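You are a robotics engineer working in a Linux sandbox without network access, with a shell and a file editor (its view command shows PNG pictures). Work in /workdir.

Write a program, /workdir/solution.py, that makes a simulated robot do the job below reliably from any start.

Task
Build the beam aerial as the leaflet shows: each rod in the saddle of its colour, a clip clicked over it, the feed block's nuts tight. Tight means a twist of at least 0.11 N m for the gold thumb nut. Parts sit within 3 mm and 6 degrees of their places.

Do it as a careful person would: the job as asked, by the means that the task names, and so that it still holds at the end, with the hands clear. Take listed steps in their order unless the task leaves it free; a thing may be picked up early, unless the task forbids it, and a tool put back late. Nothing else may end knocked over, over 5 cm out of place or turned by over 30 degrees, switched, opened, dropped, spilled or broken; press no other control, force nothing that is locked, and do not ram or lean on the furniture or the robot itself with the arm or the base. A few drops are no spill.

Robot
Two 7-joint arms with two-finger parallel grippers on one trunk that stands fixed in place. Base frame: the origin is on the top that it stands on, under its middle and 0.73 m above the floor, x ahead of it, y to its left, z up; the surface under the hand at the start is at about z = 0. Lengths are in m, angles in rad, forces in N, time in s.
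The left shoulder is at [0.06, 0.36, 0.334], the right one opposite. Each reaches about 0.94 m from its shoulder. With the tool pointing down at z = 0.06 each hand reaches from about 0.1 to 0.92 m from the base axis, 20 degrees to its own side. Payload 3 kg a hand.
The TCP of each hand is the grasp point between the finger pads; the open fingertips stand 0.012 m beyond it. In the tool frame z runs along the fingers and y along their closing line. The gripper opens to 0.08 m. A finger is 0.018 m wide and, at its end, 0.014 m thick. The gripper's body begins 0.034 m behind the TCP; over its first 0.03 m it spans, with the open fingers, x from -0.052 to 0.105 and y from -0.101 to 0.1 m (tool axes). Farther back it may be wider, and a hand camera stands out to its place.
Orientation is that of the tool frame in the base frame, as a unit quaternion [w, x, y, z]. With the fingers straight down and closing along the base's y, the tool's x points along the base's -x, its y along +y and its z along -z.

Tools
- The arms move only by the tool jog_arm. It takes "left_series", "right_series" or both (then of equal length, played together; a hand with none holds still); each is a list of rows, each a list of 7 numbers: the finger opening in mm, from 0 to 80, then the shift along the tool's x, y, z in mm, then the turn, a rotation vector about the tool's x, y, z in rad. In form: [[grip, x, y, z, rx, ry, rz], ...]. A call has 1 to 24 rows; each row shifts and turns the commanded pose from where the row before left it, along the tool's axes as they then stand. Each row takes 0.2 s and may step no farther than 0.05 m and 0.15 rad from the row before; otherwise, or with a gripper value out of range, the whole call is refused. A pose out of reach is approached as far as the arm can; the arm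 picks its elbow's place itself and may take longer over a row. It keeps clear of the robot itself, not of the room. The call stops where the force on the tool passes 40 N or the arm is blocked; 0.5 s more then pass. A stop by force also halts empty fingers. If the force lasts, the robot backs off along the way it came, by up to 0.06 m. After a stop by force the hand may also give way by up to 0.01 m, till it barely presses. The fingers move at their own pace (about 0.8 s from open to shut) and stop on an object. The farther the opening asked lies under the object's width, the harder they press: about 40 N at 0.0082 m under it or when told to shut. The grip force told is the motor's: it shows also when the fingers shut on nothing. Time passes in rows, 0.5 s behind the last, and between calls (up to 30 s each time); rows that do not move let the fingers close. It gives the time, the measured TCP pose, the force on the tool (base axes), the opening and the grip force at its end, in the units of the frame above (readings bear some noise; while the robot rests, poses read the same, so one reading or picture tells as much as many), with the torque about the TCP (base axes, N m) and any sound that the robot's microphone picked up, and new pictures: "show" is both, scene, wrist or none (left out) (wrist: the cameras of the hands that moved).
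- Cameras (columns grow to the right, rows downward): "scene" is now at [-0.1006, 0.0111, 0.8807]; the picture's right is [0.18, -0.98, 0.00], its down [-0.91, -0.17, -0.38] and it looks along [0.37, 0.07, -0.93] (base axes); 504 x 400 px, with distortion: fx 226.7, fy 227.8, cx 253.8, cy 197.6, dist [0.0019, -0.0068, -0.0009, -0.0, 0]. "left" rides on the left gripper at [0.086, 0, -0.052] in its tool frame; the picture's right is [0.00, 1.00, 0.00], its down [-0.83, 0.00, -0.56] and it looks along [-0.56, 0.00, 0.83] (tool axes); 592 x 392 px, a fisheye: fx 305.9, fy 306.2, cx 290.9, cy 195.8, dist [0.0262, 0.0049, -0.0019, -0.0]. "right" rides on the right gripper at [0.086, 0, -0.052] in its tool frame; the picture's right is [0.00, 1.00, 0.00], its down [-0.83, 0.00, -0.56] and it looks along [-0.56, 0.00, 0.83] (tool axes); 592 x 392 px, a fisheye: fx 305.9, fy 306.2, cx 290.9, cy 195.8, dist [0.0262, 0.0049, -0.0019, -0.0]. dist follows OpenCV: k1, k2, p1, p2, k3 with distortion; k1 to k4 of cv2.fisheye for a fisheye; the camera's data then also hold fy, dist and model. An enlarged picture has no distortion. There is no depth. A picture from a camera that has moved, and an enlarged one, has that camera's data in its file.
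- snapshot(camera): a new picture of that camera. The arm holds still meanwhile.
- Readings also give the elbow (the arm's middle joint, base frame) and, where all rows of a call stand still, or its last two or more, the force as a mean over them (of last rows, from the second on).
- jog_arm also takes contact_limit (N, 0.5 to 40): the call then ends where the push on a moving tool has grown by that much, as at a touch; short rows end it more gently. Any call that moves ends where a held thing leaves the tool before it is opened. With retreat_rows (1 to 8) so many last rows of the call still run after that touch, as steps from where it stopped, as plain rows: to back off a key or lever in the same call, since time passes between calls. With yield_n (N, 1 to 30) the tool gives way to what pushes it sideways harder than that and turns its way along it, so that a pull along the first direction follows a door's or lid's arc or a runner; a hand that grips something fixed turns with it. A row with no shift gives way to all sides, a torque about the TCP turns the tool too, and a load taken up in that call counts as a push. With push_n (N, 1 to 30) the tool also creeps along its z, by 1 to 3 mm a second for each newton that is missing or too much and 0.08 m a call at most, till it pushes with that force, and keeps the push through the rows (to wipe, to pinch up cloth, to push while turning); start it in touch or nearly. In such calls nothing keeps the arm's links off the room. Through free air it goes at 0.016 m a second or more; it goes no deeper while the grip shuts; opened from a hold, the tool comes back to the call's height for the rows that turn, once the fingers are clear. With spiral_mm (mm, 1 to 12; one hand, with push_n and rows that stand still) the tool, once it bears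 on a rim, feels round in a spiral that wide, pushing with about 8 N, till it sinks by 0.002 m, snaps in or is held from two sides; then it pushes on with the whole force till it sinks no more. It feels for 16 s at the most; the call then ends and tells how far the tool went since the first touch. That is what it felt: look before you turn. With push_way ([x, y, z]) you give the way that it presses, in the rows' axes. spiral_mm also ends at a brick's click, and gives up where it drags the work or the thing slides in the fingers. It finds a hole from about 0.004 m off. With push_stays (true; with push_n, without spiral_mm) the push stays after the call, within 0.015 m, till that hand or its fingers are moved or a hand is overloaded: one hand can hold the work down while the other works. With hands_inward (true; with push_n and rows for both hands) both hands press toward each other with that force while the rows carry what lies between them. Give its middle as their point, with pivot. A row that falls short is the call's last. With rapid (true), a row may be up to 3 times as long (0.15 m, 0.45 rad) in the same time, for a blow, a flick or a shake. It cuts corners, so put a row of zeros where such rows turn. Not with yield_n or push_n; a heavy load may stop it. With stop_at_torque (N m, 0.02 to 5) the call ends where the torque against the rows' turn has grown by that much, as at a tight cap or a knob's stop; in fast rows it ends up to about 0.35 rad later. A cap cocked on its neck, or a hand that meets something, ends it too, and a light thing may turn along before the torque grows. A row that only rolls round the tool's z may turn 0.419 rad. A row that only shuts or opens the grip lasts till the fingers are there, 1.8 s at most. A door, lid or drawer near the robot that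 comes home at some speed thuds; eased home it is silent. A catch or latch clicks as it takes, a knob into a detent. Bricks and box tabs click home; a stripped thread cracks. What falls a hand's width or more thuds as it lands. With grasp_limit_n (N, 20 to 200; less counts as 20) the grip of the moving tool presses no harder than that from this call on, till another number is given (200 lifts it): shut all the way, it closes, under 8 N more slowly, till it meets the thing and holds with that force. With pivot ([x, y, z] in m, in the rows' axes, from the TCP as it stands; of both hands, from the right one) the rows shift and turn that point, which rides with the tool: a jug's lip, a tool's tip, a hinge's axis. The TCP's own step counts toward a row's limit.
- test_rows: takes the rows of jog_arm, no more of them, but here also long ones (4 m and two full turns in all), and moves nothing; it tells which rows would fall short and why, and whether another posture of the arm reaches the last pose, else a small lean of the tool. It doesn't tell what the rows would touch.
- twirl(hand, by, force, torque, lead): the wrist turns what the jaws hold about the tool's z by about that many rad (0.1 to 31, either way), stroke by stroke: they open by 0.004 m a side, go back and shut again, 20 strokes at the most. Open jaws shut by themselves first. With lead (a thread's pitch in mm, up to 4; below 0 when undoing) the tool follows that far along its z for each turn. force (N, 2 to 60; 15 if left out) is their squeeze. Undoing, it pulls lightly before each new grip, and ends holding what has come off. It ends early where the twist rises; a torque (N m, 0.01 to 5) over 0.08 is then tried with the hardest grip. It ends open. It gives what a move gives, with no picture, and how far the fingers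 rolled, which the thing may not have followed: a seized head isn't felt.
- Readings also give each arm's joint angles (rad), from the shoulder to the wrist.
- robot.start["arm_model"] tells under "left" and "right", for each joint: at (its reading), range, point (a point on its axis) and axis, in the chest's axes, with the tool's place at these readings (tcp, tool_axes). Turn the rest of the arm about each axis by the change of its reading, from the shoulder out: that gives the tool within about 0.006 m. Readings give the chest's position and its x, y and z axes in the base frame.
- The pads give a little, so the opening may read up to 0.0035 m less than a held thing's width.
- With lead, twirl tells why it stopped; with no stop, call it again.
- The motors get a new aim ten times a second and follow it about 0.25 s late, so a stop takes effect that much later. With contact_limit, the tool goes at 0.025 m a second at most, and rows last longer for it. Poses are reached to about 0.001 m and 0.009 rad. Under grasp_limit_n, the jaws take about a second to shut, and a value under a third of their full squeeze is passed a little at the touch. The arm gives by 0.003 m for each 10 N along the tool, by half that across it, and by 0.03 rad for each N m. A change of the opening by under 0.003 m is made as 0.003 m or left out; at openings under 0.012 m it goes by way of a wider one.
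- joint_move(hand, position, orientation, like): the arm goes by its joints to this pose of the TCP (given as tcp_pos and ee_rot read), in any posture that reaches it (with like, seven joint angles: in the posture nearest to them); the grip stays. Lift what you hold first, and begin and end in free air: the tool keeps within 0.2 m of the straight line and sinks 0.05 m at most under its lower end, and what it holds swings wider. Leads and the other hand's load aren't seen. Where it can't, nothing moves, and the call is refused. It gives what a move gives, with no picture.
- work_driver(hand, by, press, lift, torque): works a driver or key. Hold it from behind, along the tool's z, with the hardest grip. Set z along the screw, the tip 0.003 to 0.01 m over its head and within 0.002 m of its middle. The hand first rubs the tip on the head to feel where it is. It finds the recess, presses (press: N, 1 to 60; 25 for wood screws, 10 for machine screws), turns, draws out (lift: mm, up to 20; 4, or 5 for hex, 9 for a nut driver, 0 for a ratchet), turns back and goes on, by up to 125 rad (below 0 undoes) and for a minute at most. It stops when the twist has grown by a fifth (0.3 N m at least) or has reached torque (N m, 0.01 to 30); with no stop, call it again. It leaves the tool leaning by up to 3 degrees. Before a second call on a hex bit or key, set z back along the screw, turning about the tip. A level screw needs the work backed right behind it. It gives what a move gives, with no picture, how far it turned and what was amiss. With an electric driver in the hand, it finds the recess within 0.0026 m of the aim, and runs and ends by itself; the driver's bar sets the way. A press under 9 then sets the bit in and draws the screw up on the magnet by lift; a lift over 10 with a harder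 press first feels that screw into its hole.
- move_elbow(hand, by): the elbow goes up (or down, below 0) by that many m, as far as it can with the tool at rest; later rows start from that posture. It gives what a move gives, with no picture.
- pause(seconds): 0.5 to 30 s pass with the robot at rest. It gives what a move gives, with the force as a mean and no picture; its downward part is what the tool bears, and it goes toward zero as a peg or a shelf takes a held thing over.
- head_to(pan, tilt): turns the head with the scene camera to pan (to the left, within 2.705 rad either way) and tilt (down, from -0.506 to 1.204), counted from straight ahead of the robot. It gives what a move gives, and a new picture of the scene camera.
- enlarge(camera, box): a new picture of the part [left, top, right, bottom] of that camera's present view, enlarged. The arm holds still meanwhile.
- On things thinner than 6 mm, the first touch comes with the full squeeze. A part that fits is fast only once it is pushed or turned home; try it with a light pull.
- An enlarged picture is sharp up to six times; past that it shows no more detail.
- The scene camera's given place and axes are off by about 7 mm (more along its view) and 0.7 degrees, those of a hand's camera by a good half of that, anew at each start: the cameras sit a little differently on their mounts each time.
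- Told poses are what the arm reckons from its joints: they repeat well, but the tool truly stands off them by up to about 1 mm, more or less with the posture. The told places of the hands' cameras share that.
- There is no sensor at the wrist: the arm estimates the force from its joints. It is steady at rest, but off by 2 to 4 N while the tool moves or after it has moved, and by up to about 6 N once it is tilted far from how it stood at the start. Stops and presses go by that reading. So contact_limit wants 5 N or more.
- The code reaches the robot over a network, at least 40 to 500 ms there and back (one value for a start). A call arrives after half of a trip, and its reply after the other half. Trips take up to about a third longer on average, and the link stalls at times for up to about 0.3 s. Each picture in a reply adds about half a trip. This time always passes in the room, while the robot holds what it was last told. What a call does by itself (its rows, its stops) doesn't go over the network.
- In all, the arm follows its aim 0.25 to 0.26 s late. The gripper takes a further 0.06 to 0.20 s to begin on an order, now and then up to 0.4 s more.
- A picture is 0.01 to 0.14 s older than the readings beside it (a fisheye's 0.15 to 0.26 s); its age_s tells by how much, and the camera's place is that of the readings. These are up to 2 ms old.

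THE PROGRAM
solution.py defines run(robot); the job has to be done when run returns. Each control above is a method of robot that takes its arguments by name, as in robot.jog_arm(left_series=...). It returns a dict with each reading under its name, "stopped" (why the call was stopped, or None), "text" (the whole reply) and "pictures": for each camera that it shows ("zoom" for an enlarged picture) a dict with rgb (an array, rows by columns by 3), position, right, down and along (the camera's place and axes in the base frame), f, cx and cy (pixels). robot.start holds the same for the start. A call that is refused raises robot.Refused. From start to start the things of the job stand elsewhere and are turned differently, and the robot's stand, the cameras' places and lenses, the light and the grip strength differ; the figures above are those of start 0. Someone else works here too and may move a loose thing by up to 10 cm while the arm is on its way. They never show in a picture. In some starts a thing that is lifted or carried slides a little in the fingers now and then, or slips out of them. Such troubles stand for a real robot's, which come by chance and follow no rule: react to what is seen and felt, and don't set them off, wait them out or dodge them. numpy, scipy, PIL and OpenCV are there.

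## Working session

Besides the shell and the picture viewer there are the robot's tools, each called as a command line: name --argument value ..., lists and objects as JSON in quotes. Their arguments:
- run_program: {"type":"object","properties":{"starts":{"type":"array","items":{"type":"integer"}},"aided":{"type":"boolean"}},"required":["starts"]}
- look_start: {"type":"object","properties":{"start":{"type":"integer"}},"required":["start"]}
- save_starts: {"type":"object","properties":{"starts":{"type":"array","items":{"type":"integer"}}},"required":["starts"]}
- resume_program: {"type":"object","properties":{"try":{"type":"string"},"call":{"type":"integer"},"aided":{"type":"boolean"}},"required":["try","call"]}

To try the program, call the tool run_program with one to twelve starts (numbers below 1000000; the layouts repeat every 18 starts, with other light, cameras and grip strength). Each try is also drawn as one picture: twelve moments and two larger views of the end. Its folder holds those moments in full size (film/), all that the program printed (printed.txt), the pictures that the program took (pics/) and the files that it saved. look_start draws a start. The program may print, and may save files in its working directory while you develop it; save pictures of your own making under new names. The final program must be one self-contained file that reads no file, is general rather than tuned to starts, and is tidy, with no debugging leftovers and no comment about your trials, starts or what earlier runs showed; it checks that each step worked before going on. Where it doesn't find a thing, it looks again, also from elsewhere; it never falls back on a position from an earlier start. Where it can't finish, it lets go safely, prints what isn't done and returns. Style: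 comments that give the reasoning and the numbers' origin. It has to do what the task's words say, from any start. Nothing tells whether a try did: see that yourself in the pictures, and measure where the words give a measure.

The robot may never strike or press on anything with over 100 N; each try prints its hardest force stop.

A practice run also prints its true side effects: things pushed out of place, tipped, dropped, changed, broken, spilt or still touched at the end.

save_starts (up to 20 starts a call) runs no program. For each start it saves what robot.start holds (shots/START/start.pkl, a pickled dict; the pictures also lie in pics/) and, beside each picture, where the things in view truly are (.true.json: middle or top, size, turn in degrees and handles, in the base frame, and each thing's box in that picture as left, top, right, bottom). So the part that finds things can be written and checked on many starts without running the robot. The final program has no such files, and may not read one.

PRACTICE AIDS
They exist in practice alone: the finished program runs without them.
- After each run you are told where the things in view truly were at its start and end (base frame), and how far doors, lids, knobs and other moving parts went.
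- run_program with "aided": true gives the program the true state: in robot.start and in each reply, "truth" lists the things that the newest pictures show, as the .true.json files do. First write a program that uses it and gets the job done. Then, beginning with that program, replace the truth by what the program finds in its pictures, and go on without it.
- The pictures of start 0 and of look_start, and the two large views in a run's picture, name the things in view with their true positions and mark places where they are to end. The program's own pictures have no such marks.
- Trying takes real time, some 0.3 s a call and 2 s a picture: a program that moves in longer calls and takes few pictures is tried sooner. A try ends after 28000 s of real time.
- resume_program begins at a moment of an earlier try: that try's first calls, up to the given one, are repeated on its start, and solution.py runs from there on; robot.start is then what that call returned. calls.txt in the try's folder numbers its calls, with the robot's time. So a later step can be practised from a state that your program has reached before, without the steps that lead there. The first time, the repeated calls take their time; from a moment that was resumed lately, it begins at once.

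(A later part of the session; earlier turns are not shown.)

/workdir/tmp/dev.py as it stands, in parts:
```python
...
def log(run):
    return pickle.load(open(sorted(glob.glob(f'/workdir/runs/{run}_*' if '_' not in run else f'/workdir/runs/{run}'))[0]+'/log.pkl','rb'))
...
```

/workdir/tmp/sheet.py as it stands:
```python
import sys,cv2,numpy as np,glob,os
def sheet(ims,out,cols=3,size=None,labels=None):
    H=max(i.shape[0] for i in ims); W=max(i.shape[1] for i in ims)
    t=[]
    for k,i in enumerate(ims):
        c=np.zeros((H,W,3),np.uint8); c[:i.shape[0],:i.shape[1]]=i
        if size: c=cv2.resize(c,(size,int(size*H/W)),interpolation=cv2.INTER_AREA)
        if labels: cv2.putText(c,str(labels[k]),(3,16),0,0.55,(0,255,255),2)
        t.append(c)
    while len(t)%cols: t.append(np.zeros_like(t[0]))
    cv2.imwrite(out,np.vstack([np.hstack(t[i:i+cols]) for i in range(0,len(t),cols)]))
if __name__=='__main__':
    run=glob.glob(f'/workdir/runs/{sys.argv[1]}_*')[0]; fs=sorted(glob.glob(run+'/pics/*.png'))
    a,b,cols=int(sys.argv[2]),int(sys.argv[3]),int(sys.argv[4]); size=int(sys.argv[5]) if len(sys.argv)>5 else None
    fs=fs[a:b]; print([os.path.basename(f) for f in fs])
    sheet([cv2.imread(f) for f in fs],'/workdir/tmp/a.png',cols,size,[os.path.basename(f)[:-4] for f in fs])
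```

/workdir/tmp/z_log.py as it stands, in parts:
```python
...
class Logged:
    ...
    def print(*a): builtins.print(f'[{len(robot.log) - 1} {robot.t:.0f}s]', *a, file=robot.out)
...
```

```bash
cd /workdir; cat tmp/vis.py tmp/t33.py tmp/o.sh tmp/g.sh tmp/z_log.py tmp/t26.py; cat tmp/pics.py | head -30; cat tmp/ed.py
```

```text
"""Rebuilds a job's state at a log entry, for vision tests."""
import sys; sys.path.insert(0,'/workdir/tmp')
from dev import *
load(globals())
LAY=pickle.load(open('/workdir/tmp/layouts.pkl','rb'))
def state(run,k=None):
    s=pickle.load(open(f'/workdir/tmp/st/{run}.pkl','rb')); R=Replay(run); job=Job(R); S=job.sight
    job.room.boom,job.room.leaflet,S.fix,S.table,S.scene=s['boom'],s['leaflet'],s['fix']['scene'],s['table']['scene'],s['scene']
    k=k or s['k']
    r=next(r for n,a,r in R.log[k::-1] if not isinstance(r,str) and 'left_tcp_pos' in r)
    for a in job.arms: a.note(r); a.fix,a.table,a.boom=s['fix'][a.hand],s['table'][a.hand],s['booms'][a.hand]; a.aim=a.tcp
    S.bench=Bench(job.room)
    if k==s['k']: return job,View(s['mosaic'],S.fix),None
    arm=job.arms[HANDS.index(R.log[k][1]['camera'])]
    return job,View(list(R.reply(k)['pictures'].values())[0],arm.fix),arm
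from vis import *
def probe(run,k,kind,at,slack=0.014,out=None):
    job,view,arm=state(run,k); S=job.sight.survey(view,arm); solids=SHAPES[kind]; at=np.array([*at,0]); ims=[]
    print(run,k,'table',arm.table.round(),table_colour(view.rgb).round())
    for way in (S.match,S.trace):
        for poses in LYING[kind]:
            score,T=way(solids,poses,at,slack)
            for size in (1,0.4): T,share=fit(view,solids,T,level_spread(3.5*MM*size,14*DEG*size),blockers=S.blockers)
            print('  ',way.__name__,T[2,:3].round(),round(score,2),'share',round(share,2),'trace',round(S.trace(solids,[T],np.zeros(3),MM)[0],2),'tint',round(tinted(S,kind,T),2),((T[:2,3]-at[:2])/MM).round(1))
            if poses is LYING[kind][0]: ims.append(overlay(globals(),view,[(solids,T)]))
    return ims+[cv2.cvtColor((255*S.maps[SHAPES[kind][0].stuff]).astype(np.uint8),cv2.COLOR_GRAY2BGR)]
if __name__=='__main__':
    ims=probe('020_start361',267,'clip',(0.502,-0.335))
    cv2.imwrite('a.png',np.hstack([cv2.resize(i,(450,450)) for i in ims]))
#!/bin/sh
# usage: o.sh RUN [from to]  compact view of out.txt
grep -v "changed by as much\|snapshot taken\|[a-z] stops so far: [0-9]*, the hardest at [0-9]* N$" /workdir/runs/$1/out.txt | awk -v a=${2:-0} -v b=${3:-99999} '{k=substr($1,2)+0; if (k>=a && k<=b) print}' | awk '/REFUSED joint_move/{n++; next} {if(n){print "      (" n " refusals)"; n=0} print}' | sed 's/array//g; s/  */ /g; s/\([0-9]\.[0-9][0-9][0-9]\)[0-9]*/\1/g; s/the commanded pose.*//' | cut -c1-190
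#!/bin/sh
# setbacks of all runs of a batch, with repeats counted
for d in /workdir/runs/$1*; do echo "== $(basename $d)"; grep -v "^\[[0-9]* [0-9]*s\]  \|MOVE\|examine\|grasp\|set down\|found\|doubt\|BUILT" $d/out.txt | sed 's/clip on the /c:/; s/ [0-9]*s\]/]/' | awk '{k=$1; $1=""; if($0==l){n++; ks=ks k} else {if(l) print ks l; l=$0; ks=k}} END{print ks l}' | cut -c1-150; grep -o "^\[[0-9]*.*passed its limit at [0-9]* N" $d/out.txt | sed 's/ \..*limit//' ; done


import pickle, sys, time, traceback
np.set_printoptions(precision=4, suppress=True, linewidth=200)
class Logged:
    def __init__(s, robot):
        s._r, s.start, s.Refused, s.log, s.t = robot, robot.start, robot.Refused, [], 0
        s.out = open('out.txt', 'w')
        s.log.append(('start', {}, s._strip(robot.start)))
    def _strip(s, r):
        r = dict(r)
        if 'pictures' in r: r['pictures'] = {c: {k: v for k, v in p.items() if k != 'rgb'} for c, p in r['pictures'].items()}
        return r
    def save(s): pickle.dump(s.log, open('log.pkl', 'wb')); s.out.flush()
    def __getattr__(s, name):
        def call(**kw):
            try: r = getattr(s._r, name)(**kw)
            except s.Refused as e:
                s.log.append((name, kw, 'REFUSED ' + str(e))); print('   REFUSED', name, str(e)[:150]); raise
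            s.t = r.get('t', s.t); s.log.append((name, kw, s._strip(r)))
            extra = [l for l in r['text'].split('\n') if not l.startswith(('left', 'right', 't:', 'chest', 'head'))]
            if extra and name != 'enlarge': print('   .', name, ' | '.join(extra)[:260])
            return r
        return call
_run = run
def run(robot):
    global print
    robot = Logged(robot)
    import builtins
    def print(*a): builtins.print(f'[{len(robot.log) - 1} {robot.t:.0f}s]', *a, file=robot.out)
    try: _run(robot)
    except Exception:
        print(traceback.format_exc()); builtins.print(traceback.format_exc()[-300:])
    finally: robot.save()
from plan_test import *
def why(n,kind,near=None,most=3.0):
    job=FakeJob(n); part=min(job.room.loose(kind),key=lambda p:0 if near is None else norm(p.pose[:2,3]-near)); pl=job.planner(part); P=part.pose
    print(n,kind,P[:3,3],'axis',P[:2,1],'others',[(p.kind,round(norm((p.pose-P)[:3,3]),2)) for p in job.room.loose() if 0<norm((p.pose-P)[:3,3])<0.15])
    import collections; C=collections.Counter(); best={}
    for g in itertools.takewhile(lambda g:g.cost<most,moving_grasps(kind,P)):
        way=pl.approach(g.tool,g.opening,P,pl.now,3*MM)
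        if way is None: C['approach']+=1; continue
        for a in job.arms:
            other=a.other.chain.links(a.other.park)
            if job.room.gap(np.vstack([carry(T,hand_points(g.opening)) for T in way]),other).min()<0: C[a.hand+' hand gap']+=1; continue
            ch=a.chain; ch.high[3]+=0.1; q=ch.postures(g.tool,np.arange(ch.low[6],ch.high[6],4*DEG)); q=q[ch.spare(q)>0.12] if len(q) else q; q=q[ch.strain(q)<5] if len(q) else q; ch.high[3]-=0.1
            if not len(q): C[a.hand+' no ik']+=1; continue
            f,s_,r=ch.links(q); w=capsule_gap((f[:,4]+s_[:,4])/2,other[0][1:2],other[1][1:2],0); lg=a.link_gap(q,a.other.park); j4=q[:,3]
            ok=(lg>0)&(j4<2.8)
            if ok.any(): C[a.hand+(' ok' if pl.takes(g,P,[a],3*MM) else ' ok but way')]+=1
            else:
                C[a.hand+' limit']+=1; m=np.minimum(lg,(2.8-j4)/3); k=m.argmax()
                if m[k]>best.get(a.hand,(-9,))[0]: best[a.hand]=(round(m[k],3),'w',round(w[k],3),'lg',round(lg[k],3),'j4',round(j4[k],2),'cost',round(g.cost,1))
    print(dict(C),best)
if __name__=='__main__':
    why(1,'purple'); why(11,'blue')
import sys; sys.path.insert(0,'/workdir/tmp')
from dev import *
# usage: pics.py out.png RUN:k RUN:k ...   pictures of these log entries
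ims=[]; R={}
for a in sys.argv[2:]:
    run,k=a.split(':'); k=int(k)
    r=R.setdefault(run,None) or Replay(run); R[run]=r
    for c,p in r.reply(k)['pictures'].items():
        im=p['rgb'][...,::-1].copy(); s=480/im.shape[0]; im=cv2.resize(im,None,fx=s,fy=s,interpolation=cv2.INTER_AREA)
        cv2.putText(im,a[-12:],(5,20),0,0.6,(0,255,255),2); ims.append(im)
W=1450; rows=[[]]
for im in ims:
    if sum(i.shape[1] for i in rows[-1])+im.shape[1]>W: rows.append([])
    rows[-1].append(im)
cv2.imwrite(sys.argv[1],np.vstack([np.hstack(r+[np.zeros((480,W-sum(i.shape[1] for i in r),3),np.uint8)]) for r in rows]))
def edit(p,*pairs):
    p='/workdir/src/'+p if '/' not in p else p
    s=open(p).read()
    for a,b in pairs:
        assert s.count(a)==1,(p,a,s.count(a))
        s=s.replace(a,b)
    open(p,'w').write(s)
def span(p,first,last,text):
    """Replaces from first up to (not including) last."""
    p='/workdir/src/'+p; s=open(p).read(); assert s.count(first)==1,(first,s.count(first))
    a=s.index(first); b=len(s) if last is None else s.index(last,a+1)
    open(p,'w').write(s[:a]+text+s[b:])
```

```bash
cd /workdir; cat tmp/plan_test.py | head -90; cat tmp/dev.py; tmp/o.sh 020_start367 540 620
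```

```text
import sys; sys.path.insert(0,'/workdir/tmp')
from dev import *
load(globals())
LAY=pickle.load(open('/workdir/tmp/layouts.pkl','rb'))
if not any(k=='yellow' for k,T in LAY[11]['parts']): LAY[11]['parts'].append(('yellow',pose((0.156,-0.564,0.007),(0,0,1.0))))
if sum(k=='nut' for k,T in LAY[12]['parts'])<2: LAY[12]['parts'].append(('nut',pose((0.147,0,0.007))))
class Fake:
    class Refused(Exception): pass
    def __init__(s,n): s.start=pickle.load(open(f'/workdir/shots/{n}/start.pkl','rb'))
class FakeBench:
    def __init__(s,room): s.room=room
    def ok(s,P,r):
        room=s.room; loc=carry(inverse(room.boom),P); yc=(inverse(room.boom)@room.leaflet)[0,3]
        return (room.wall_gap(P)>r)&(room.wall_gap(P)<0.83-r)&(np.abs(loc[:,0]-yc)<0.55)&(capsule_gap(P,*room.trunk)>r)&(LEAFLET_ROOM.gap(carry(inverse(room.leaflet),P))>r)&(P[:,0]>0)
    def spots(s):
        g=np.array([(x,y,0) for x in np.arange(0,0.8,0.03) for y in np.arange(-0.75,0.75,0.03)]); return g[s.ok(g,0.06)]
    def bears(s,P): return s.ok(P,0.03).all()
class FakeJob(Job):
    def __init__(s,n,parts=None):
        super().__init__(Fake(n)); L=LAY[n]; room=s.room
        room.boom=L['boom']; room.leaflet=L['leaflet']@shift(y=-0.095); room.parts=[Part(k,resting(k,T)) for k,T in parts or L['parts']]
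        for a in s.arms: a.choose_park()
        for a in s.arms: a.joints=a.park; a.tcp=a.chain.forward(a.park)[0]
        s.sight.bench=FakeBench(room); s.out=[]; s.stats=dict(moves=0,vias=0,fail=0,travel=0)
        s.sight.search=lambda *a: None
    def forget(s,near=None): raise RuntimeError('stuck')
    def trav(s,a,q):
        for arm,goal in((a.other,a.other.park),(a,q)):
            if np.abs(arm.joints-goal).max()>0.01:
                r=next(filter(None,(arm.route(goal,k) for k in range(3))),None)
                if not r: s.out.append('NOROUTE'); r=[goal]; s.stats['fail']+=1
                s.stats['vias']+=len(r)-1
                for v in r: s.stats['travel']+=1.1+1.5*np.abs(v-arm.joints).max(); arm.joints=v
                arm.tcp=arm.chain.forward(arm.joints)[0]
    def carry_out(s,m,replan,seat):
        a,part=m.arm,m.part; a.opening=m.grasp.opening; s.trav(a,m.joints)
        q=a.traced(a.joints,m.way_in[-1],m.way_in[::-1][1:]+m.way_out,0.0)
        if q is None: s.out.append('TRACE'); s.stats['fail']+=1
        else: a.joints=q
        a.load,a.grip,a.width=part,m.grasp.grip,m.grasp.width; s.trav(a,m.next_joints); a.load=None
        t=m.grasp.tool; lean=np.arcsin(t[2,0])/DEG; roll=np.arcsin(t[2,1])/DEG; slide=norm((m.way_out[1]-m.way_out[0])[:3,3])/MM; skew=apart(part.pose,m.grasp.gripped)[1]/DEG
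        tip=m.seated is None and m.rest[2,2]>part.pose[2,2]+.5
        s.out.append(f"{part.kind[:3]}{a.hand[0].upper()}{'+' if m.seated is not None else '^' if tip else '>'}{m.cost:.1f}"+(f'/l{lean:.0f}' if abs(lean)>1 and not tip else '')+(f'/r{roll:.0f}' if abs(roll)>1 else '')+(f'/k{skew:.0f}' if skew>1 else '')+(f'/s{slide:.0f}' if slide>1 else ''))
        if m.seated is not None: part.seat=seat; part.pose=s.room.boom@m.seated
        else: part.pose=m.rest; part.tries=2
        s.stats['moves']+=1
def play(n,parts=None):
    job=FakeJob(n,parts); t=time.time()
    try: job.build()
    except (Setback,RuntimeError) as e:
        seat=next(x for x in SEATS if not job.room.built(x)); job.out.append(f'FAIL {seat.name} {[p.pose[:2,3].round(3) for p in job.room.loose(seat.kind)]}')
    job.stats['cpu']=time.time()-t
    print(n,{k:round(v) for k,v in job.stats.items()},' '.join(o for o in job.out if not ('+' in o or '^' in o) or '/' in o or (o[4] in '+^' and float(o[5:])>1.8)),flush=True); return job
if __name__=='__main__':
    for n in map(int,sys.argv[1:]): play(n)
import sys,glob,pickle,json,os,time
import numpy as np, cv2
np.set_printoptions(precision=4,suppress=True,linewidth=170)
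sys.path.insert(0,'/workdir/tmp')
from sheet import sheet
def source(upto='zz'):
    return ''.join(open(f).read() for f in sorted(glob.glob('/workdir/src/*.py')) if os.path.basename(f)<=upto+'zzz')
def load(g,upto='zz'):
    open('/workdir/tmp/_all.py','w').write(source(upto))
    exec(compile(source(upto),'/workdir/tmp/_all.py','exec'),g)
def log(run):
    return pickle.load(open(sorted(glob.glob(f'/workdir/runs/{run}_*' if '_' not in run else f'/workdir/runs/{run}'))[0]+'/log.pkl','rb'))
def overlay(g,view,things,k=1,blockers=()):
    im=cv2.resize(view.rgb[...,::-1],None,fx=k,fy=k,interpolation=cv2.INTER_CUBIC).copy()
    for solids,T in things:
        P,n,o=g['edges_seen'](view,solids,T,blockers)
        uv=(view.project(g['carry'](T,P))+0.5)*k-0.5
        for (u,v),oo in zip(uv,o): cv2.circle(im,(int(u*16),int(v*16)),20,(255,0,255) if oo else (255,128,0),-1,cv2.LINE_AA,4)
    return im
class Replay:
    """Gives back the logged replies of a run, in order."""
    class Refused(Exception): pass
    def __init__(s,run):
        s.dir=sorted(glob.glob(f'/workdir/runs/{run}*'))[0]; s.log=pickle.load(open(s.dir+'/log.pkl','rb')); s.k=0
        nums=sorted({int(os.path.basename(f).split('_')[0]) for f in glob.glob(s.dir+'/pics/*.png')})
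        s.num=dict(zip([k for k,(n,a,r) in enumerate(s.log) if not isinstance(r,str) and r.get('pictures')],nums)); s.start=s.reply(0)
    def reply(s,k):
        r=s.log[k][2]
        if isinstance(r,str): raise s.Refused(r)
        r=dict(r)
        if r.get('pictures'):
            r['pictures']={c:dict(p,rgb=s.rgb(k,c)) for c,p in r['pictures'].items()}
        return r
    def rgb(s,k,c):
        return cv2.imread(f'{s.dir}/pics/{s.num[k]:03d}_{c}.png')[...,::-1].copy()
    def seek(s,name,after=0,**kw):
        s.k=next(k for k,(n,a,r) in enumerate(s.log) if k>after and n==name and all(a.get(x)==y for x,y in kw.items()))-1
    def __getattr__(s,name):
        def call(**kw):
            s.k+=1
            if s.k>=len(s.log): raise EOFError('end of log')
            assert s.log[s.k][0]==name,(s.k,name,s.log[s.k][0])
            return s.reply(s.k)
        return call
[540 1376s] MOVE clip right [0.242 0.209 0.010] 0.63 [0.220 0.188 0.008 ] [-0.065 0.495 -0.866 ]
[542 1381s] examine clip right 0.67 (([-0.193, 0.567 , 0. ]), ([0., 1., 0.]))
[542 1381s] MOVE clip right [0.242 0.209 0.010] 0.02 [0.220 0.189 0.008 ] [-0.064 0.495 -0.866 ]
[546 1388s] grasp clip 0.026 0.027 [ 0.385 0.157 -0.2 ]
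[549 1394s] . joint_move heard: thud | stops so far: 1, the hardest at 40 N | stopped (right hand): the held thing left the tool; 
[549 1394s] clip on the purple rod: the part slipped out of the fingers
[552 1400s] doubt clip 0.19 [0.354 0.138 0.010]
[556 1410s] doubt clip 0.17 [0.488 0.039 0.013]
[557 1410s] doubt clip 0.18 [0.474 0.209 0.010]
[558 1410s] found clip 0.45 [0.474 0.209 0.010] [ 0. 0. -1.]
[558 1410s] clip on the purple rod: neither hand can get at the part
[559 1410s] doubt clip 0.18 [0.492 0.036 0.013]
[560 1410s] doubt clip 0.2 [0.474 0.209 0.010]
[561 1410s] found clip 0.43 [0.474 0.209 0.010] [ 0. 0. -1.]
[561 1410s] clip on the purple rod: neither hand can get at the part
[562 1410s] doubt clip 0.18 [0.494 0.034 0.013]
[563 1410s] doubt clip 0.17 [0.432 0.230 0.010]
[564 1410s] doubt clip 0.3 [0.474 0.209 0.010]
[565 1410s] found clip 0.45 [0.474 0.209 0.010] [ 0. 0. -1.]
[565 1410s] clip on the purple rod: neither hand can get at the part
[566 1410s] doubt clip 0.18 [0.494 0.034 0.013]
[567 1410s] doubt clip 0.19 [0.358 0.143 0.010]
[571 1494s] doubt clip 0.38 [0.371 0.118 0.008 ]
[572 1494s] doubt clip 0.37 [0.358 0.132 0.010]
[573 1494s] doubt clip 0.17 [0.48 0.210 0.008 ]
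[574 1494s] found clip 0.42 [0.476 0.210 0.010] [ 0. 0. -1.]
[574 1494s] clip on the purple rod: neither hand can get at the part
[574 1494s] Stopped: the clip on the purple rod can't be built in
[576 1522s] Not done: clip on the purple rod
```

```bash
cd /workdir; export OMP_NUM_THREADS=1 OPENBLAS_NUM_THREADS=1; ls runs/020_start367 | head; cd tmp; python3 pics.py a.png 020_start367:551 020_start367:552 020_start367:555 020_start367:558 020_start367:574 020_start367:571
```

```text
calls.txt
film
film.png
log.pkl
out.txt
pics
printed.txt
solution.py
```

View /workdir/tmp/a.png

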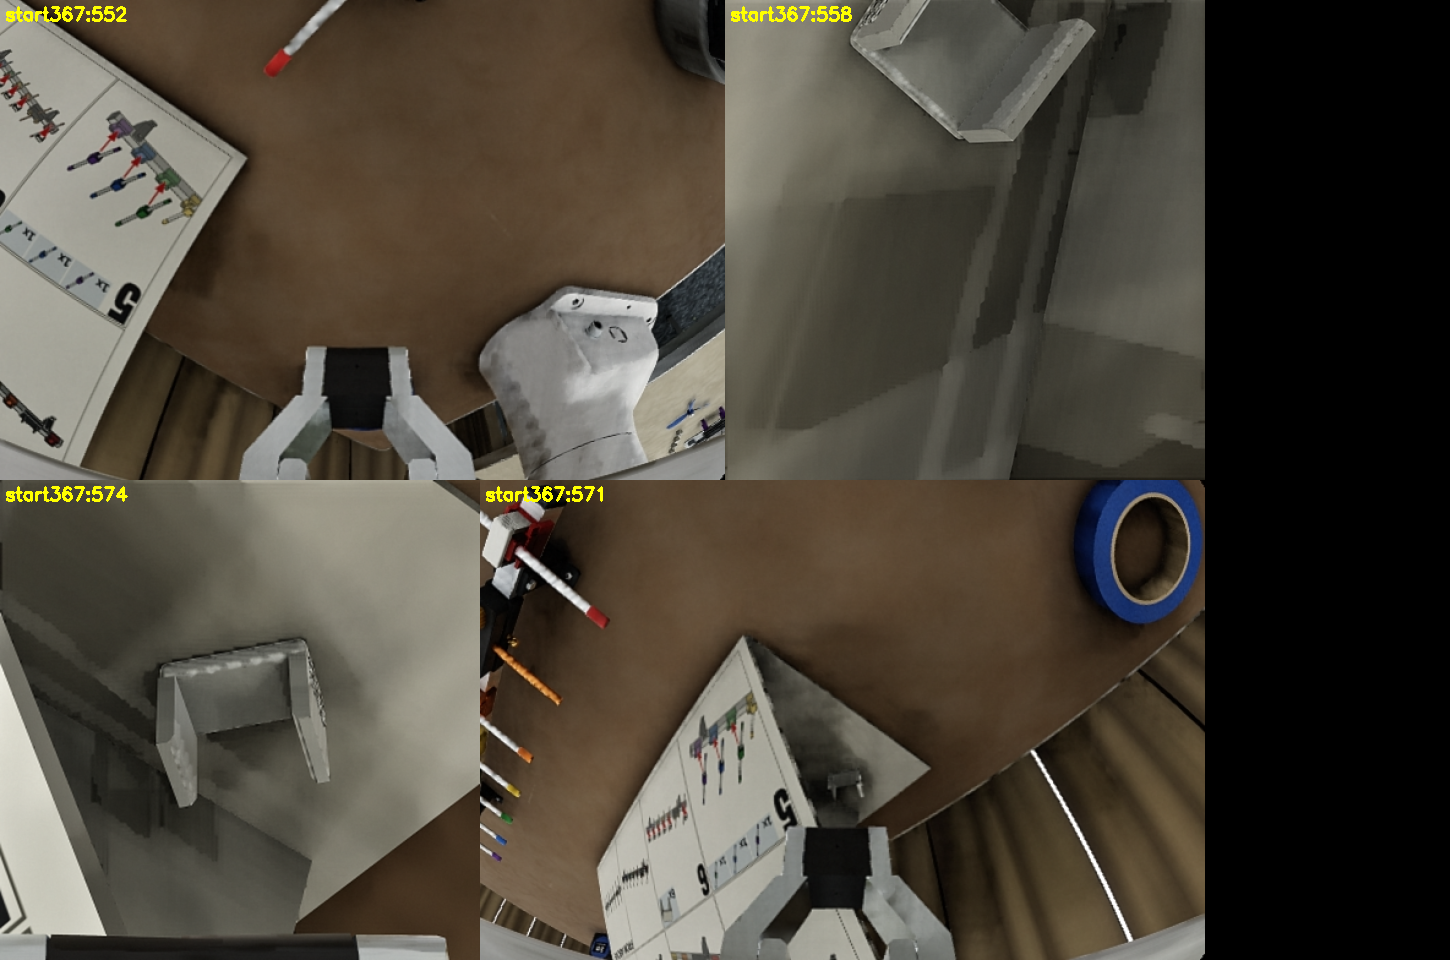

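```bash
cd /workdir; export OMP_NUM_THREADS=1 OPENBLAS_NUM_THREADS=1; cd tmp; python3 - <<'E'
from dev import *
L=log('020_start367')
for k in range(545,552):
    n,a,r=L[k]
    if isinstance(r,str): print(k,n,r[:80]); continue
    print(k,n,{x:(np.round(v,3).tolist() if x!='right_series' else len(v)) for x,v in a.items() if x not in('hand','camera')},r['t'],r['right_tcp_pos'],r['right_joint angles'],r['right_gripper_width'])
E
grep -B4 "slipped" /workdir/runs/020_start*/out.txt /workdir/runs/019_start*/out.txt | grep -v "grasp\|examine\|MOVE\|^--" | cut -c15-200
```

```text
545 jog_arm {'right_series': 4, 'contact_limit': 8} 1387.2 [0.222, 0.1823, 0.0172] [0.815, 0.728, 0.328, 2.318, -0.354, -0.307, -0.325] 0.0365
546 jog_arm {'right_series': 1} 1388.5 [0.222, 0.1823, 0.0173] [0.815, 0.728, 0.328, 2.318, -0.354, -0.307, -0.325] 0.0265
547 jog_arm {'right_series': 6} 1390.4 [0.2212, 0.1818, 0.133] [0.48, 0.454, 0.674, 2.431, -0.405, -0.086, -0.248] 0.0265
548 joint_move {'position': [0.272, 0.198, 0.188], 'like': [0.791, 0.284, 0.308, 2.324, -0.788, 0.022, -0.464], 'orientation': [-0.263, 0.883, -0.388, -0.012]} 1392.3 [0.2713, 0.198, 0.1885] [0.752, 0.288, 0.346, 2.321, -0.81, 0.031, -0.45] 0.0265
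549 joint_move {'position': [0.236, 0.205, 0.135], 'like': [1.431, 0.368, -0.124, 2.21, -1.905, 0.487, -0.697], 'orientation': [-0.135, 0.859, 0.29, 0.4]} 1393.8 [0.2602, 0.1965, 0.1759] [0.749, 0.304, 0.377, 2.316, -0.808, 0.091, -0.569] 0.0
020_start367/out.txt-[275 848s]    . joint_move heard: thud | stopped (right hand): the held thing left the tool; the commanded pose is now the measured one
020_start367/out.txt:[275 848s] clip on the red rod: the part slipped out of the fingers
020_start367/out.txt-[547 1390s]    . jog_arm stops so far: 1, the hardest at 40 N
020_start367/out.txt-[548 1392s]    . joint_move stops so far: 1, the hardest at 40 N
020_start367/out.txt-[549 1394s]    . joint_move heard: thud | stops so far: 1, the hardest at 40 N | stopped (right hand): the held thing left the tool; the commanded pose is now the me
020_start367/out.txt:[549 1394s] clip on the purple rod: the part slipped out of the fingers
020_start370/out.txt-[76 210s]    . jog_arm stopped in row 5 (left hand): the held thing left the tool; the commanded pose is now the measured one
020_start370/out.txt:[76 210s] feed block: the part slipped out of the fingers
020_start375/out.txt-[406 1110s]    . jog_arm stopped in row 6 (right hand): the held thing left the tool; the commanded pose is now the measured one
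020_start375/out.txt:[406 1110s] clip on the green rod: the part slipped out of the fingers
020_start375/out.txt-[474 1227s]    . joint_move heard: thud | stopped (right hand): the held thing left the tool; the commanded pose is now the measured one
020_start375/out.txt:[474 1227s] clip on the blue rod: the part slipped out of the fingers
020_start376/out.txt-[364 1087s]    . joint_move heard: thud | stopped (right hand): the held thing left the tool; the commanded pose is now the measured one
020_start376/out.txt:[364 1087s] clip on the yellow rod: the part slipped out of the fingers
020_start376/out.txt-[543 1449s]    . jog_arm stops so far: 2, the hardest at 46 N
020_start376/out.txt-[544 1452s]    . joint_move stops so far: 2, the hardest at 46 N
020_start376/out.txt-[545 1455s]    . joint_move stops so far: 2, the hardest at 46 N
020_start376/out.txt-[546 1457s]    . jog_arm stops so far: 2, the hardest at 46 N | stopped in row 5 (right hand): the held thing left the tool; the commanded pose is now the measured o
020_start376/out.txt:[546 1457s] clip on the purple rod: the part slipped out of the fingers
019_start6/out.txt-[157 670s]    . joint_move stopped (left hand): the held thing left the tool; the commanded pose is now the measured one
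019_start6/out.txt:[157 670s] yellow rod: the part slipped out of the fingers
019_start6/out.txt-[297 927s]    . joint_move heard: thud | stopped (left hand): the held thing left the tool; the commanded pose is now the measured one
019_start6/out.txt:[297 927s] clip on the orange rod: the part slipped out of the fingersTraceback (most recent call last):
  File "<stdin>", line 6, in <module>
KeyError: 't'
```

```bash
cd /workdir; tmp/o.sh 020_start372 40 175 | grep -v "^\[[0-9]* [0-9]*s\] \(boom\|grip\|in place\|lowered\)" | cut -c1-150 | head -70
```

```text
[42 122s] found orange 0.67 [ 0.245 -0.449 0.006] [0. 0. 1.]
[42 122s] MOVE yellow left [0.499 0.357 0.006] 0.71 [ 0.226 -0.007 0.006] [ 0.156 0.011 -0.987]
[45 132s] examine yellow left 0.73 (([-1.11 , 0.055, 0. ]), ([0., 0., 1.]))
[45 132s] MOVE yellow left [0.499 0.357 0.006] 0.16 [ 0.225 -0.007 0.006] [ 0.156 0.010 -0.987]
[49 139s] grasp yellow 0.013 0.014 [-0.151 -0.261 1.580]
[54 149s] set down [-0.581 0.106 1.680]
[56 152s] MOVE purple right [ 0.560 -0.332 0.006] 1.08 [0.332 0.217 0.006] [ 0. -0. -1.]
[60 167s] examine purple right 0.54 (([ 0.433, -0.682 , 0. ]), ([0., 0., 1.]))
[60 167s] MOVE purple right [ 0.560 -0.332 0.006] 0.13 [0.333 0.216 0.006] [ 0. -0. -1.]
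[64 174s] grasp purple 0.004 0.007 [ 0.144 -0.393 0.4 ]
[71 188s] set down [ 0.344 0.618 -1.8 ]
[73 190s] MOVE clip left [0.439 0.507 0.010] 1.54 [ 0.235 -0.211 0.008 ] [ 0.653 -0.399 -0.642]
[78 206s] examine clip left 0.77 (([-2.663, 0.300, 0. ]), ([0., 1., 0.]))
[78 206s] MOVE clip left [0.439 0.507 0.010] 0.57 [ 0.232 -0.211 0.008 ] [ 0.648 -0.407 -0.642]
[82 212s] grasp clip 0.026 0.027 [ 0.220 0.504 -0.2 ]
[88 224s] set down [ 0.191 -0.136 0.727 ]
[90 227s] MOVE clip left [0.409 0.387 0.008 ] 0.79 [ 0.24 -0.298 0.008 ] [-0.083 -0.297 -0.951]
[93 235s] examine clip left 0.66 (([-2.044, -0.045, 0. ]), ([0., 1., 0.]))
[93 235s] MOVE clip left [0.409 0.387 0.008 ] 0.37 [ 0.238 -0.298 0.008 ] [-0.083 -0.297 -0.951]
[97 242s] grasp clip 0.026 0.027 [ 0.226 -0.209 0.751]
[103 254s] set down [ 0.729 -0.389 -0.148]
[105 257s] MOVE clip left [0.439 0.447 0.008 ] 0.92 [ 0.384 -0.100 0.008 ] [-0.269 0.034 -0.962]
[108 268s] examine clip left 0.05 (([-4.033, -4.422, 0. ]), ([0., 1., 0.]))
[108 268s] feed block: the clip part isn't where it was seen
[109 268s] doubt clip 0.27 [ 0.531 -0.010 0.008 ]
[110 268s] doubt clip 0.19 [ 0.389 -0.102 0.013]
[111 268s] doubt clip 0.19 [ 0.389 -0.102 0.013]
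[114 281s] found clip 0.54 [ 0.382 -0.101 0.008 ] [0. 1. 0.]
[114 281s] MOVE clip left [0.439 0.447 0.008 ] 0.85 [ 0.382 -0.101 0.008 ] [-0.269 0.040 -0.962]
[116 291s] examine clip left 0.04 (([ 0.330, -3.076, 2.35 ]), ([0., 0., 1.]))
[116 291s] feed block: the clip part isn't where it was seen
[117 291s] doubt clip 0.26 [ 0.531 -0.017 0.008 ]
[118 291s] doubt clip 0.21 [ 0.388 -0.101 0.010]
[119 291s] doubt clip 0.22 [ 0.385 -0.106 0.008 ]
[122 303s] doubt clip 0.5 [ 0.382 -0.101 0.008 ]
[123 303s] found clip 0.58 [ 0.382 -0.101 0.008 ] [0. 1. 0.]
[123 303s] MOVE clip left [0.439 0.447 0.008 ] 0.85 [ 0.382 -0.101 0.008 ] [-0.269 0.038 -0.962]
[125 313s] examine clip left 0.42 (([-0.407, -0.068, 0. ]), ([0., 1., 0.]))
[125 313s] MOVE clip left [0.439 0.447 0.008 ] 0.34 [ 0.382 -0.101 0.008 ] [-0.269 0.037 -0.962]
[129 321s] grasp clip 0.0 0.020 [0.251 0.248 0.049]
[131 324s] feed block: the jaws didn't shut on the part as they should
[131 324s] MOVE clip left [0.439 0.447 0.008 ] 0.34 [ 0.382 -0.101 0.008 ] [-0.269 0.037 -0.962]
[132 324s] examine clip left 0.0 False
[132 324s] feed block: the clip part isn't where it was seen
[133 324s] doubt clip 0.26 [ 0.531 -0.018 0.008 ]
[136 337s] doubt clip 0.37 [ 0.347 -0.048 0.008 ]
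[137 337s] found clip 0.37 [ 0.347 -0.048 0.008 ] [0. 1. 0.]
[137 337s] MOVE clip left [ 0.140 -0.183 0.008 ] 1.09 [ 0.347 -0.048 0.008 ] [-0.473 0.041 -0.879]
[139 356s] examine clip left 0.18 (([ 0.170, -0.221, 0. ]), ([0., 1., 0.]))
[139 356s] feed block: the clip part isn't where it was seen
[142 362s] doubt clip 0.18 [ 0.526 -0.196 0.008 ]
[143 362s] doubt clip 0.18 [ 0.346 -0.051 0.008 ]
[144 362s] found clip 0.48 [ 0.346 -0.048 0.008 ] [0. 1. 0.]
[144 362s] MOVE clip left [ 0.140 -0.183 0.008 ] 0.94 [ 0.346 -0.048 0.008 ] [-0.473 0.048 -0.879]
[146 378s] examine clip left 0.17 (([ 0.728, -0.403, 0. ]), ([0., 1., 0.]))
[146 378s] feed block: the clip part isn't where it was seen
[149 384s] doubt clip 0.36 [ 0.346 -0.049 0.008 ]
[150 384s] doubt clip 0.2 [ 0.526 -0.194 0.008 ]
[163 406s] doubt clip 0.27 [ 0.65 -0.509 0.008]
[164 406s] doubt clip 0.25 [ 0.650 -0.508 0.008 ]
[168 431s] found clip 0.42 [0.528 0.149 0.013] [-1. 0. 0.]
[168 431s] MOVE block left seat 0.59 [0.406 0.052 0.007 ] [-0. 0. -1.]
[170 450s] examine block left 0.66 (([-1.322 , -1.194, 0. ]), ([0., 0., 1.]))
[170 450s] MOVE block left seat 0.23 [0.404 0.051 0.007 ] [-0. 0. -1.]
[174 456s] grasp block 0.027 0.028 [0.560 0.196 0.45 ]
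```

```bash
cd /workdir; tmp/o.sh 020_start372 535 620 | cut -c1-150 | head -40; echo; tmp/o.sh 020_start373 405 470 | cut -c1-150 | head -50
```

```text
[538 1334s] boom 0.65 [-0.478 -0.699 0.199] -0.089
[538 1334s] grip 0.89 [0.043 1.229 0.183 ] [-0.013 0.781 -0.012] | slid 0.89 [-0.025 1.233 0.244] [-0.011 0.860 -0.026]
[538 1334s] in place blue [0.78, 0.75] [-0.246 -0.662 0.346] 0.6
[539 1337s] lowered clip 0.1 [-0.220 -0.15 ]
[540 1339s] . jog_arm heard: snap
[544 1343s] boom 0.64 [-0.451 -0.757 0.281] -0.077
[544 1343s] in place clip [0.8, 0.77] [0.003 0.078 0.300] 0.6
[544 1343s] BUILT clip on the blue rod
[544 1343s] clip on the purple rod: neither hand can get at the part
[560 1384s] doubt clip 0.24 [ 0.647 -0.507 0.008 ]
[561 1384s] doubt clip 0.25 [ 0.650 -0.508 0.008 ]
[565 1411s] found clip 0.44 [0.529 0.155 0.013] [-1. 0. 0.]
[565 1411s] clip on the purple rod: neither hand can get at the part
[566 1411s] found clip 0.45 [0.529 0.155 0.013] [-1. 0. 0.]
[566 1411s] clip on the purple rod: neither hand can get at the part
[567 1411s] found clip 0.45 [0.529 0.155 0.013] [-1. 0. 0.]
[567 1411s] clip on the purple rod: neither hand can get at the part
[568 1411s] found clip 0.44 [0.529 0.155 0.013] [-1. 0. 0.]
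[568 1411s] clip on the purple rod: neither hand can get at the part
[568 1411s] Stopped: the clip on the purple rod can't be built in
[570 1466s] Not done: clip on the purple rod

[405 1151s] lowered clip 0.2 [ 0.774 -0.165]
[406 1152s] . jog_arm heard: snap | stops so far: 1, the hardest at 40 N | stopped in row 4 (left hand): the force on the tool passed its limit at 40 
[407 1154s] . jog_arm heard: pop | stops so far: 1, the hardest at 40 N
[408 1156s] . jog_arm heard: snap | stops so far: 1, the hardest at 40 N
[412 1161s] boom 0.65 [0.145 0.279 0.091] -0.000
[412 1161s] in place clip [0.76, 0.78] [ 0.037 -0.075 0.023] 0.6
[412 1161s] BUILT clip on the green rod
[412 1161s] MOVE clip left [0.664 0.296 0.008 ] 1.19 [ 0.243 -0.099 0.008 ] [ 0.212 0.517 -0.829 ]
[416 1169s] examine clip left 0.13 (([-2.176, -5.113, 0. ]), ([0., 1., 0.]))
[416 1169s] clip on the blue rod: the clip part isn't where it was seen
[419 1182s] doubt clip 0.37 [ 0.244 -0.101 0.008 ]
[420 1182s] found clip 0.54 [ 0.244 -0.100 0.008 ] [0. 1. 0.]
[420 1182s] MOVE clip left [0.515 0.444 0.008 ] 1.24 [ 0.244 -0.100 0.008 ] [-0.264 0.395 -0.879]
[423 1194s] examine clip left 0.59 (([-0.675, -0.788, 0. ]), ([0., 1., 0.]))
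[423 1194s] MOVE clip left [0.473 0.444 0.008 ] 1.39 [ 0.243 -0.101 0.008 ] [ 0.219 0.514 -0.829 ]
[426 1204s] examine clip left 0.11 (([-4.637, -6.216, 0. ]), ([0., 1., 0.]))
[426 1204s] clip on the blue rod: the clip part isn't where it was seen
[429 1217s] doubt clip 0.34 [ 0.244 -0.101 0.008 ]
[430 1217s] doubt clip 0.34 [ 0.244 -0.100 0.008 ]
[433 1233s] doubt clip 0.39 [ 0.243 -0.101 0.008 ]
[434 1233s] doubt clip 0.38 [ 0.243 -0.101 0.008 ]
[445 1246s] found clip 0.63 [ 0.243 -0.099 0.008 ] [0. 1. 0.]
[445 1246s] MOVE clip left [0.515 0.444 0.008 ] 1.28 [ 0.243 -0.099 0.008 ] [ 0.207 0.519 -0.829 ]
[447 1262s] examine clip left 0.13 (([-2.093, -5.262, 0. ]), ([0., 1., 0.]))
[447 1262s] clip on the blue rod: the clip part isn't where it was seen
[450 1275s] doubt clip 0.39 [ 0.244 -0.101 0.008 ]
[451 1275s] doubt clip 0.39 [ 0.244 -0.100 0.008 ]
[454 1293s] doubt clip 0.43 [ 0.243 -0.101 0.008 ]
[455 1293s] doubt clip 0.43 [ 0.243 -0.101 0.008 ]
[466 1307s] doubt clip 0.62 [ 0.243 -0.099 0.008 ]
[467 1307s] doubt clip 0.21 [ 0.475 -0.302 0.010]
[468 1307s] doubt clip 0.61 [ 0.243 -0.099 0.008 ]
[469 1307s] doubt clip 0.32 [ 0.366 -0.202 0.010]
[470 1307s] doubt clip 0.2 [ 0.475 -0.302 0.010]
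```

```bash
cd /workdir/tmp; export OMP_NUM_THREADS=1 OPENBLAS_NUM_THREADS=1; python3 pics.py a.png 020_start372:108 020_start372:139 020_start372:565 020_start373:416 020_start373:429 020_start361:267
```

```text
(no output)
```

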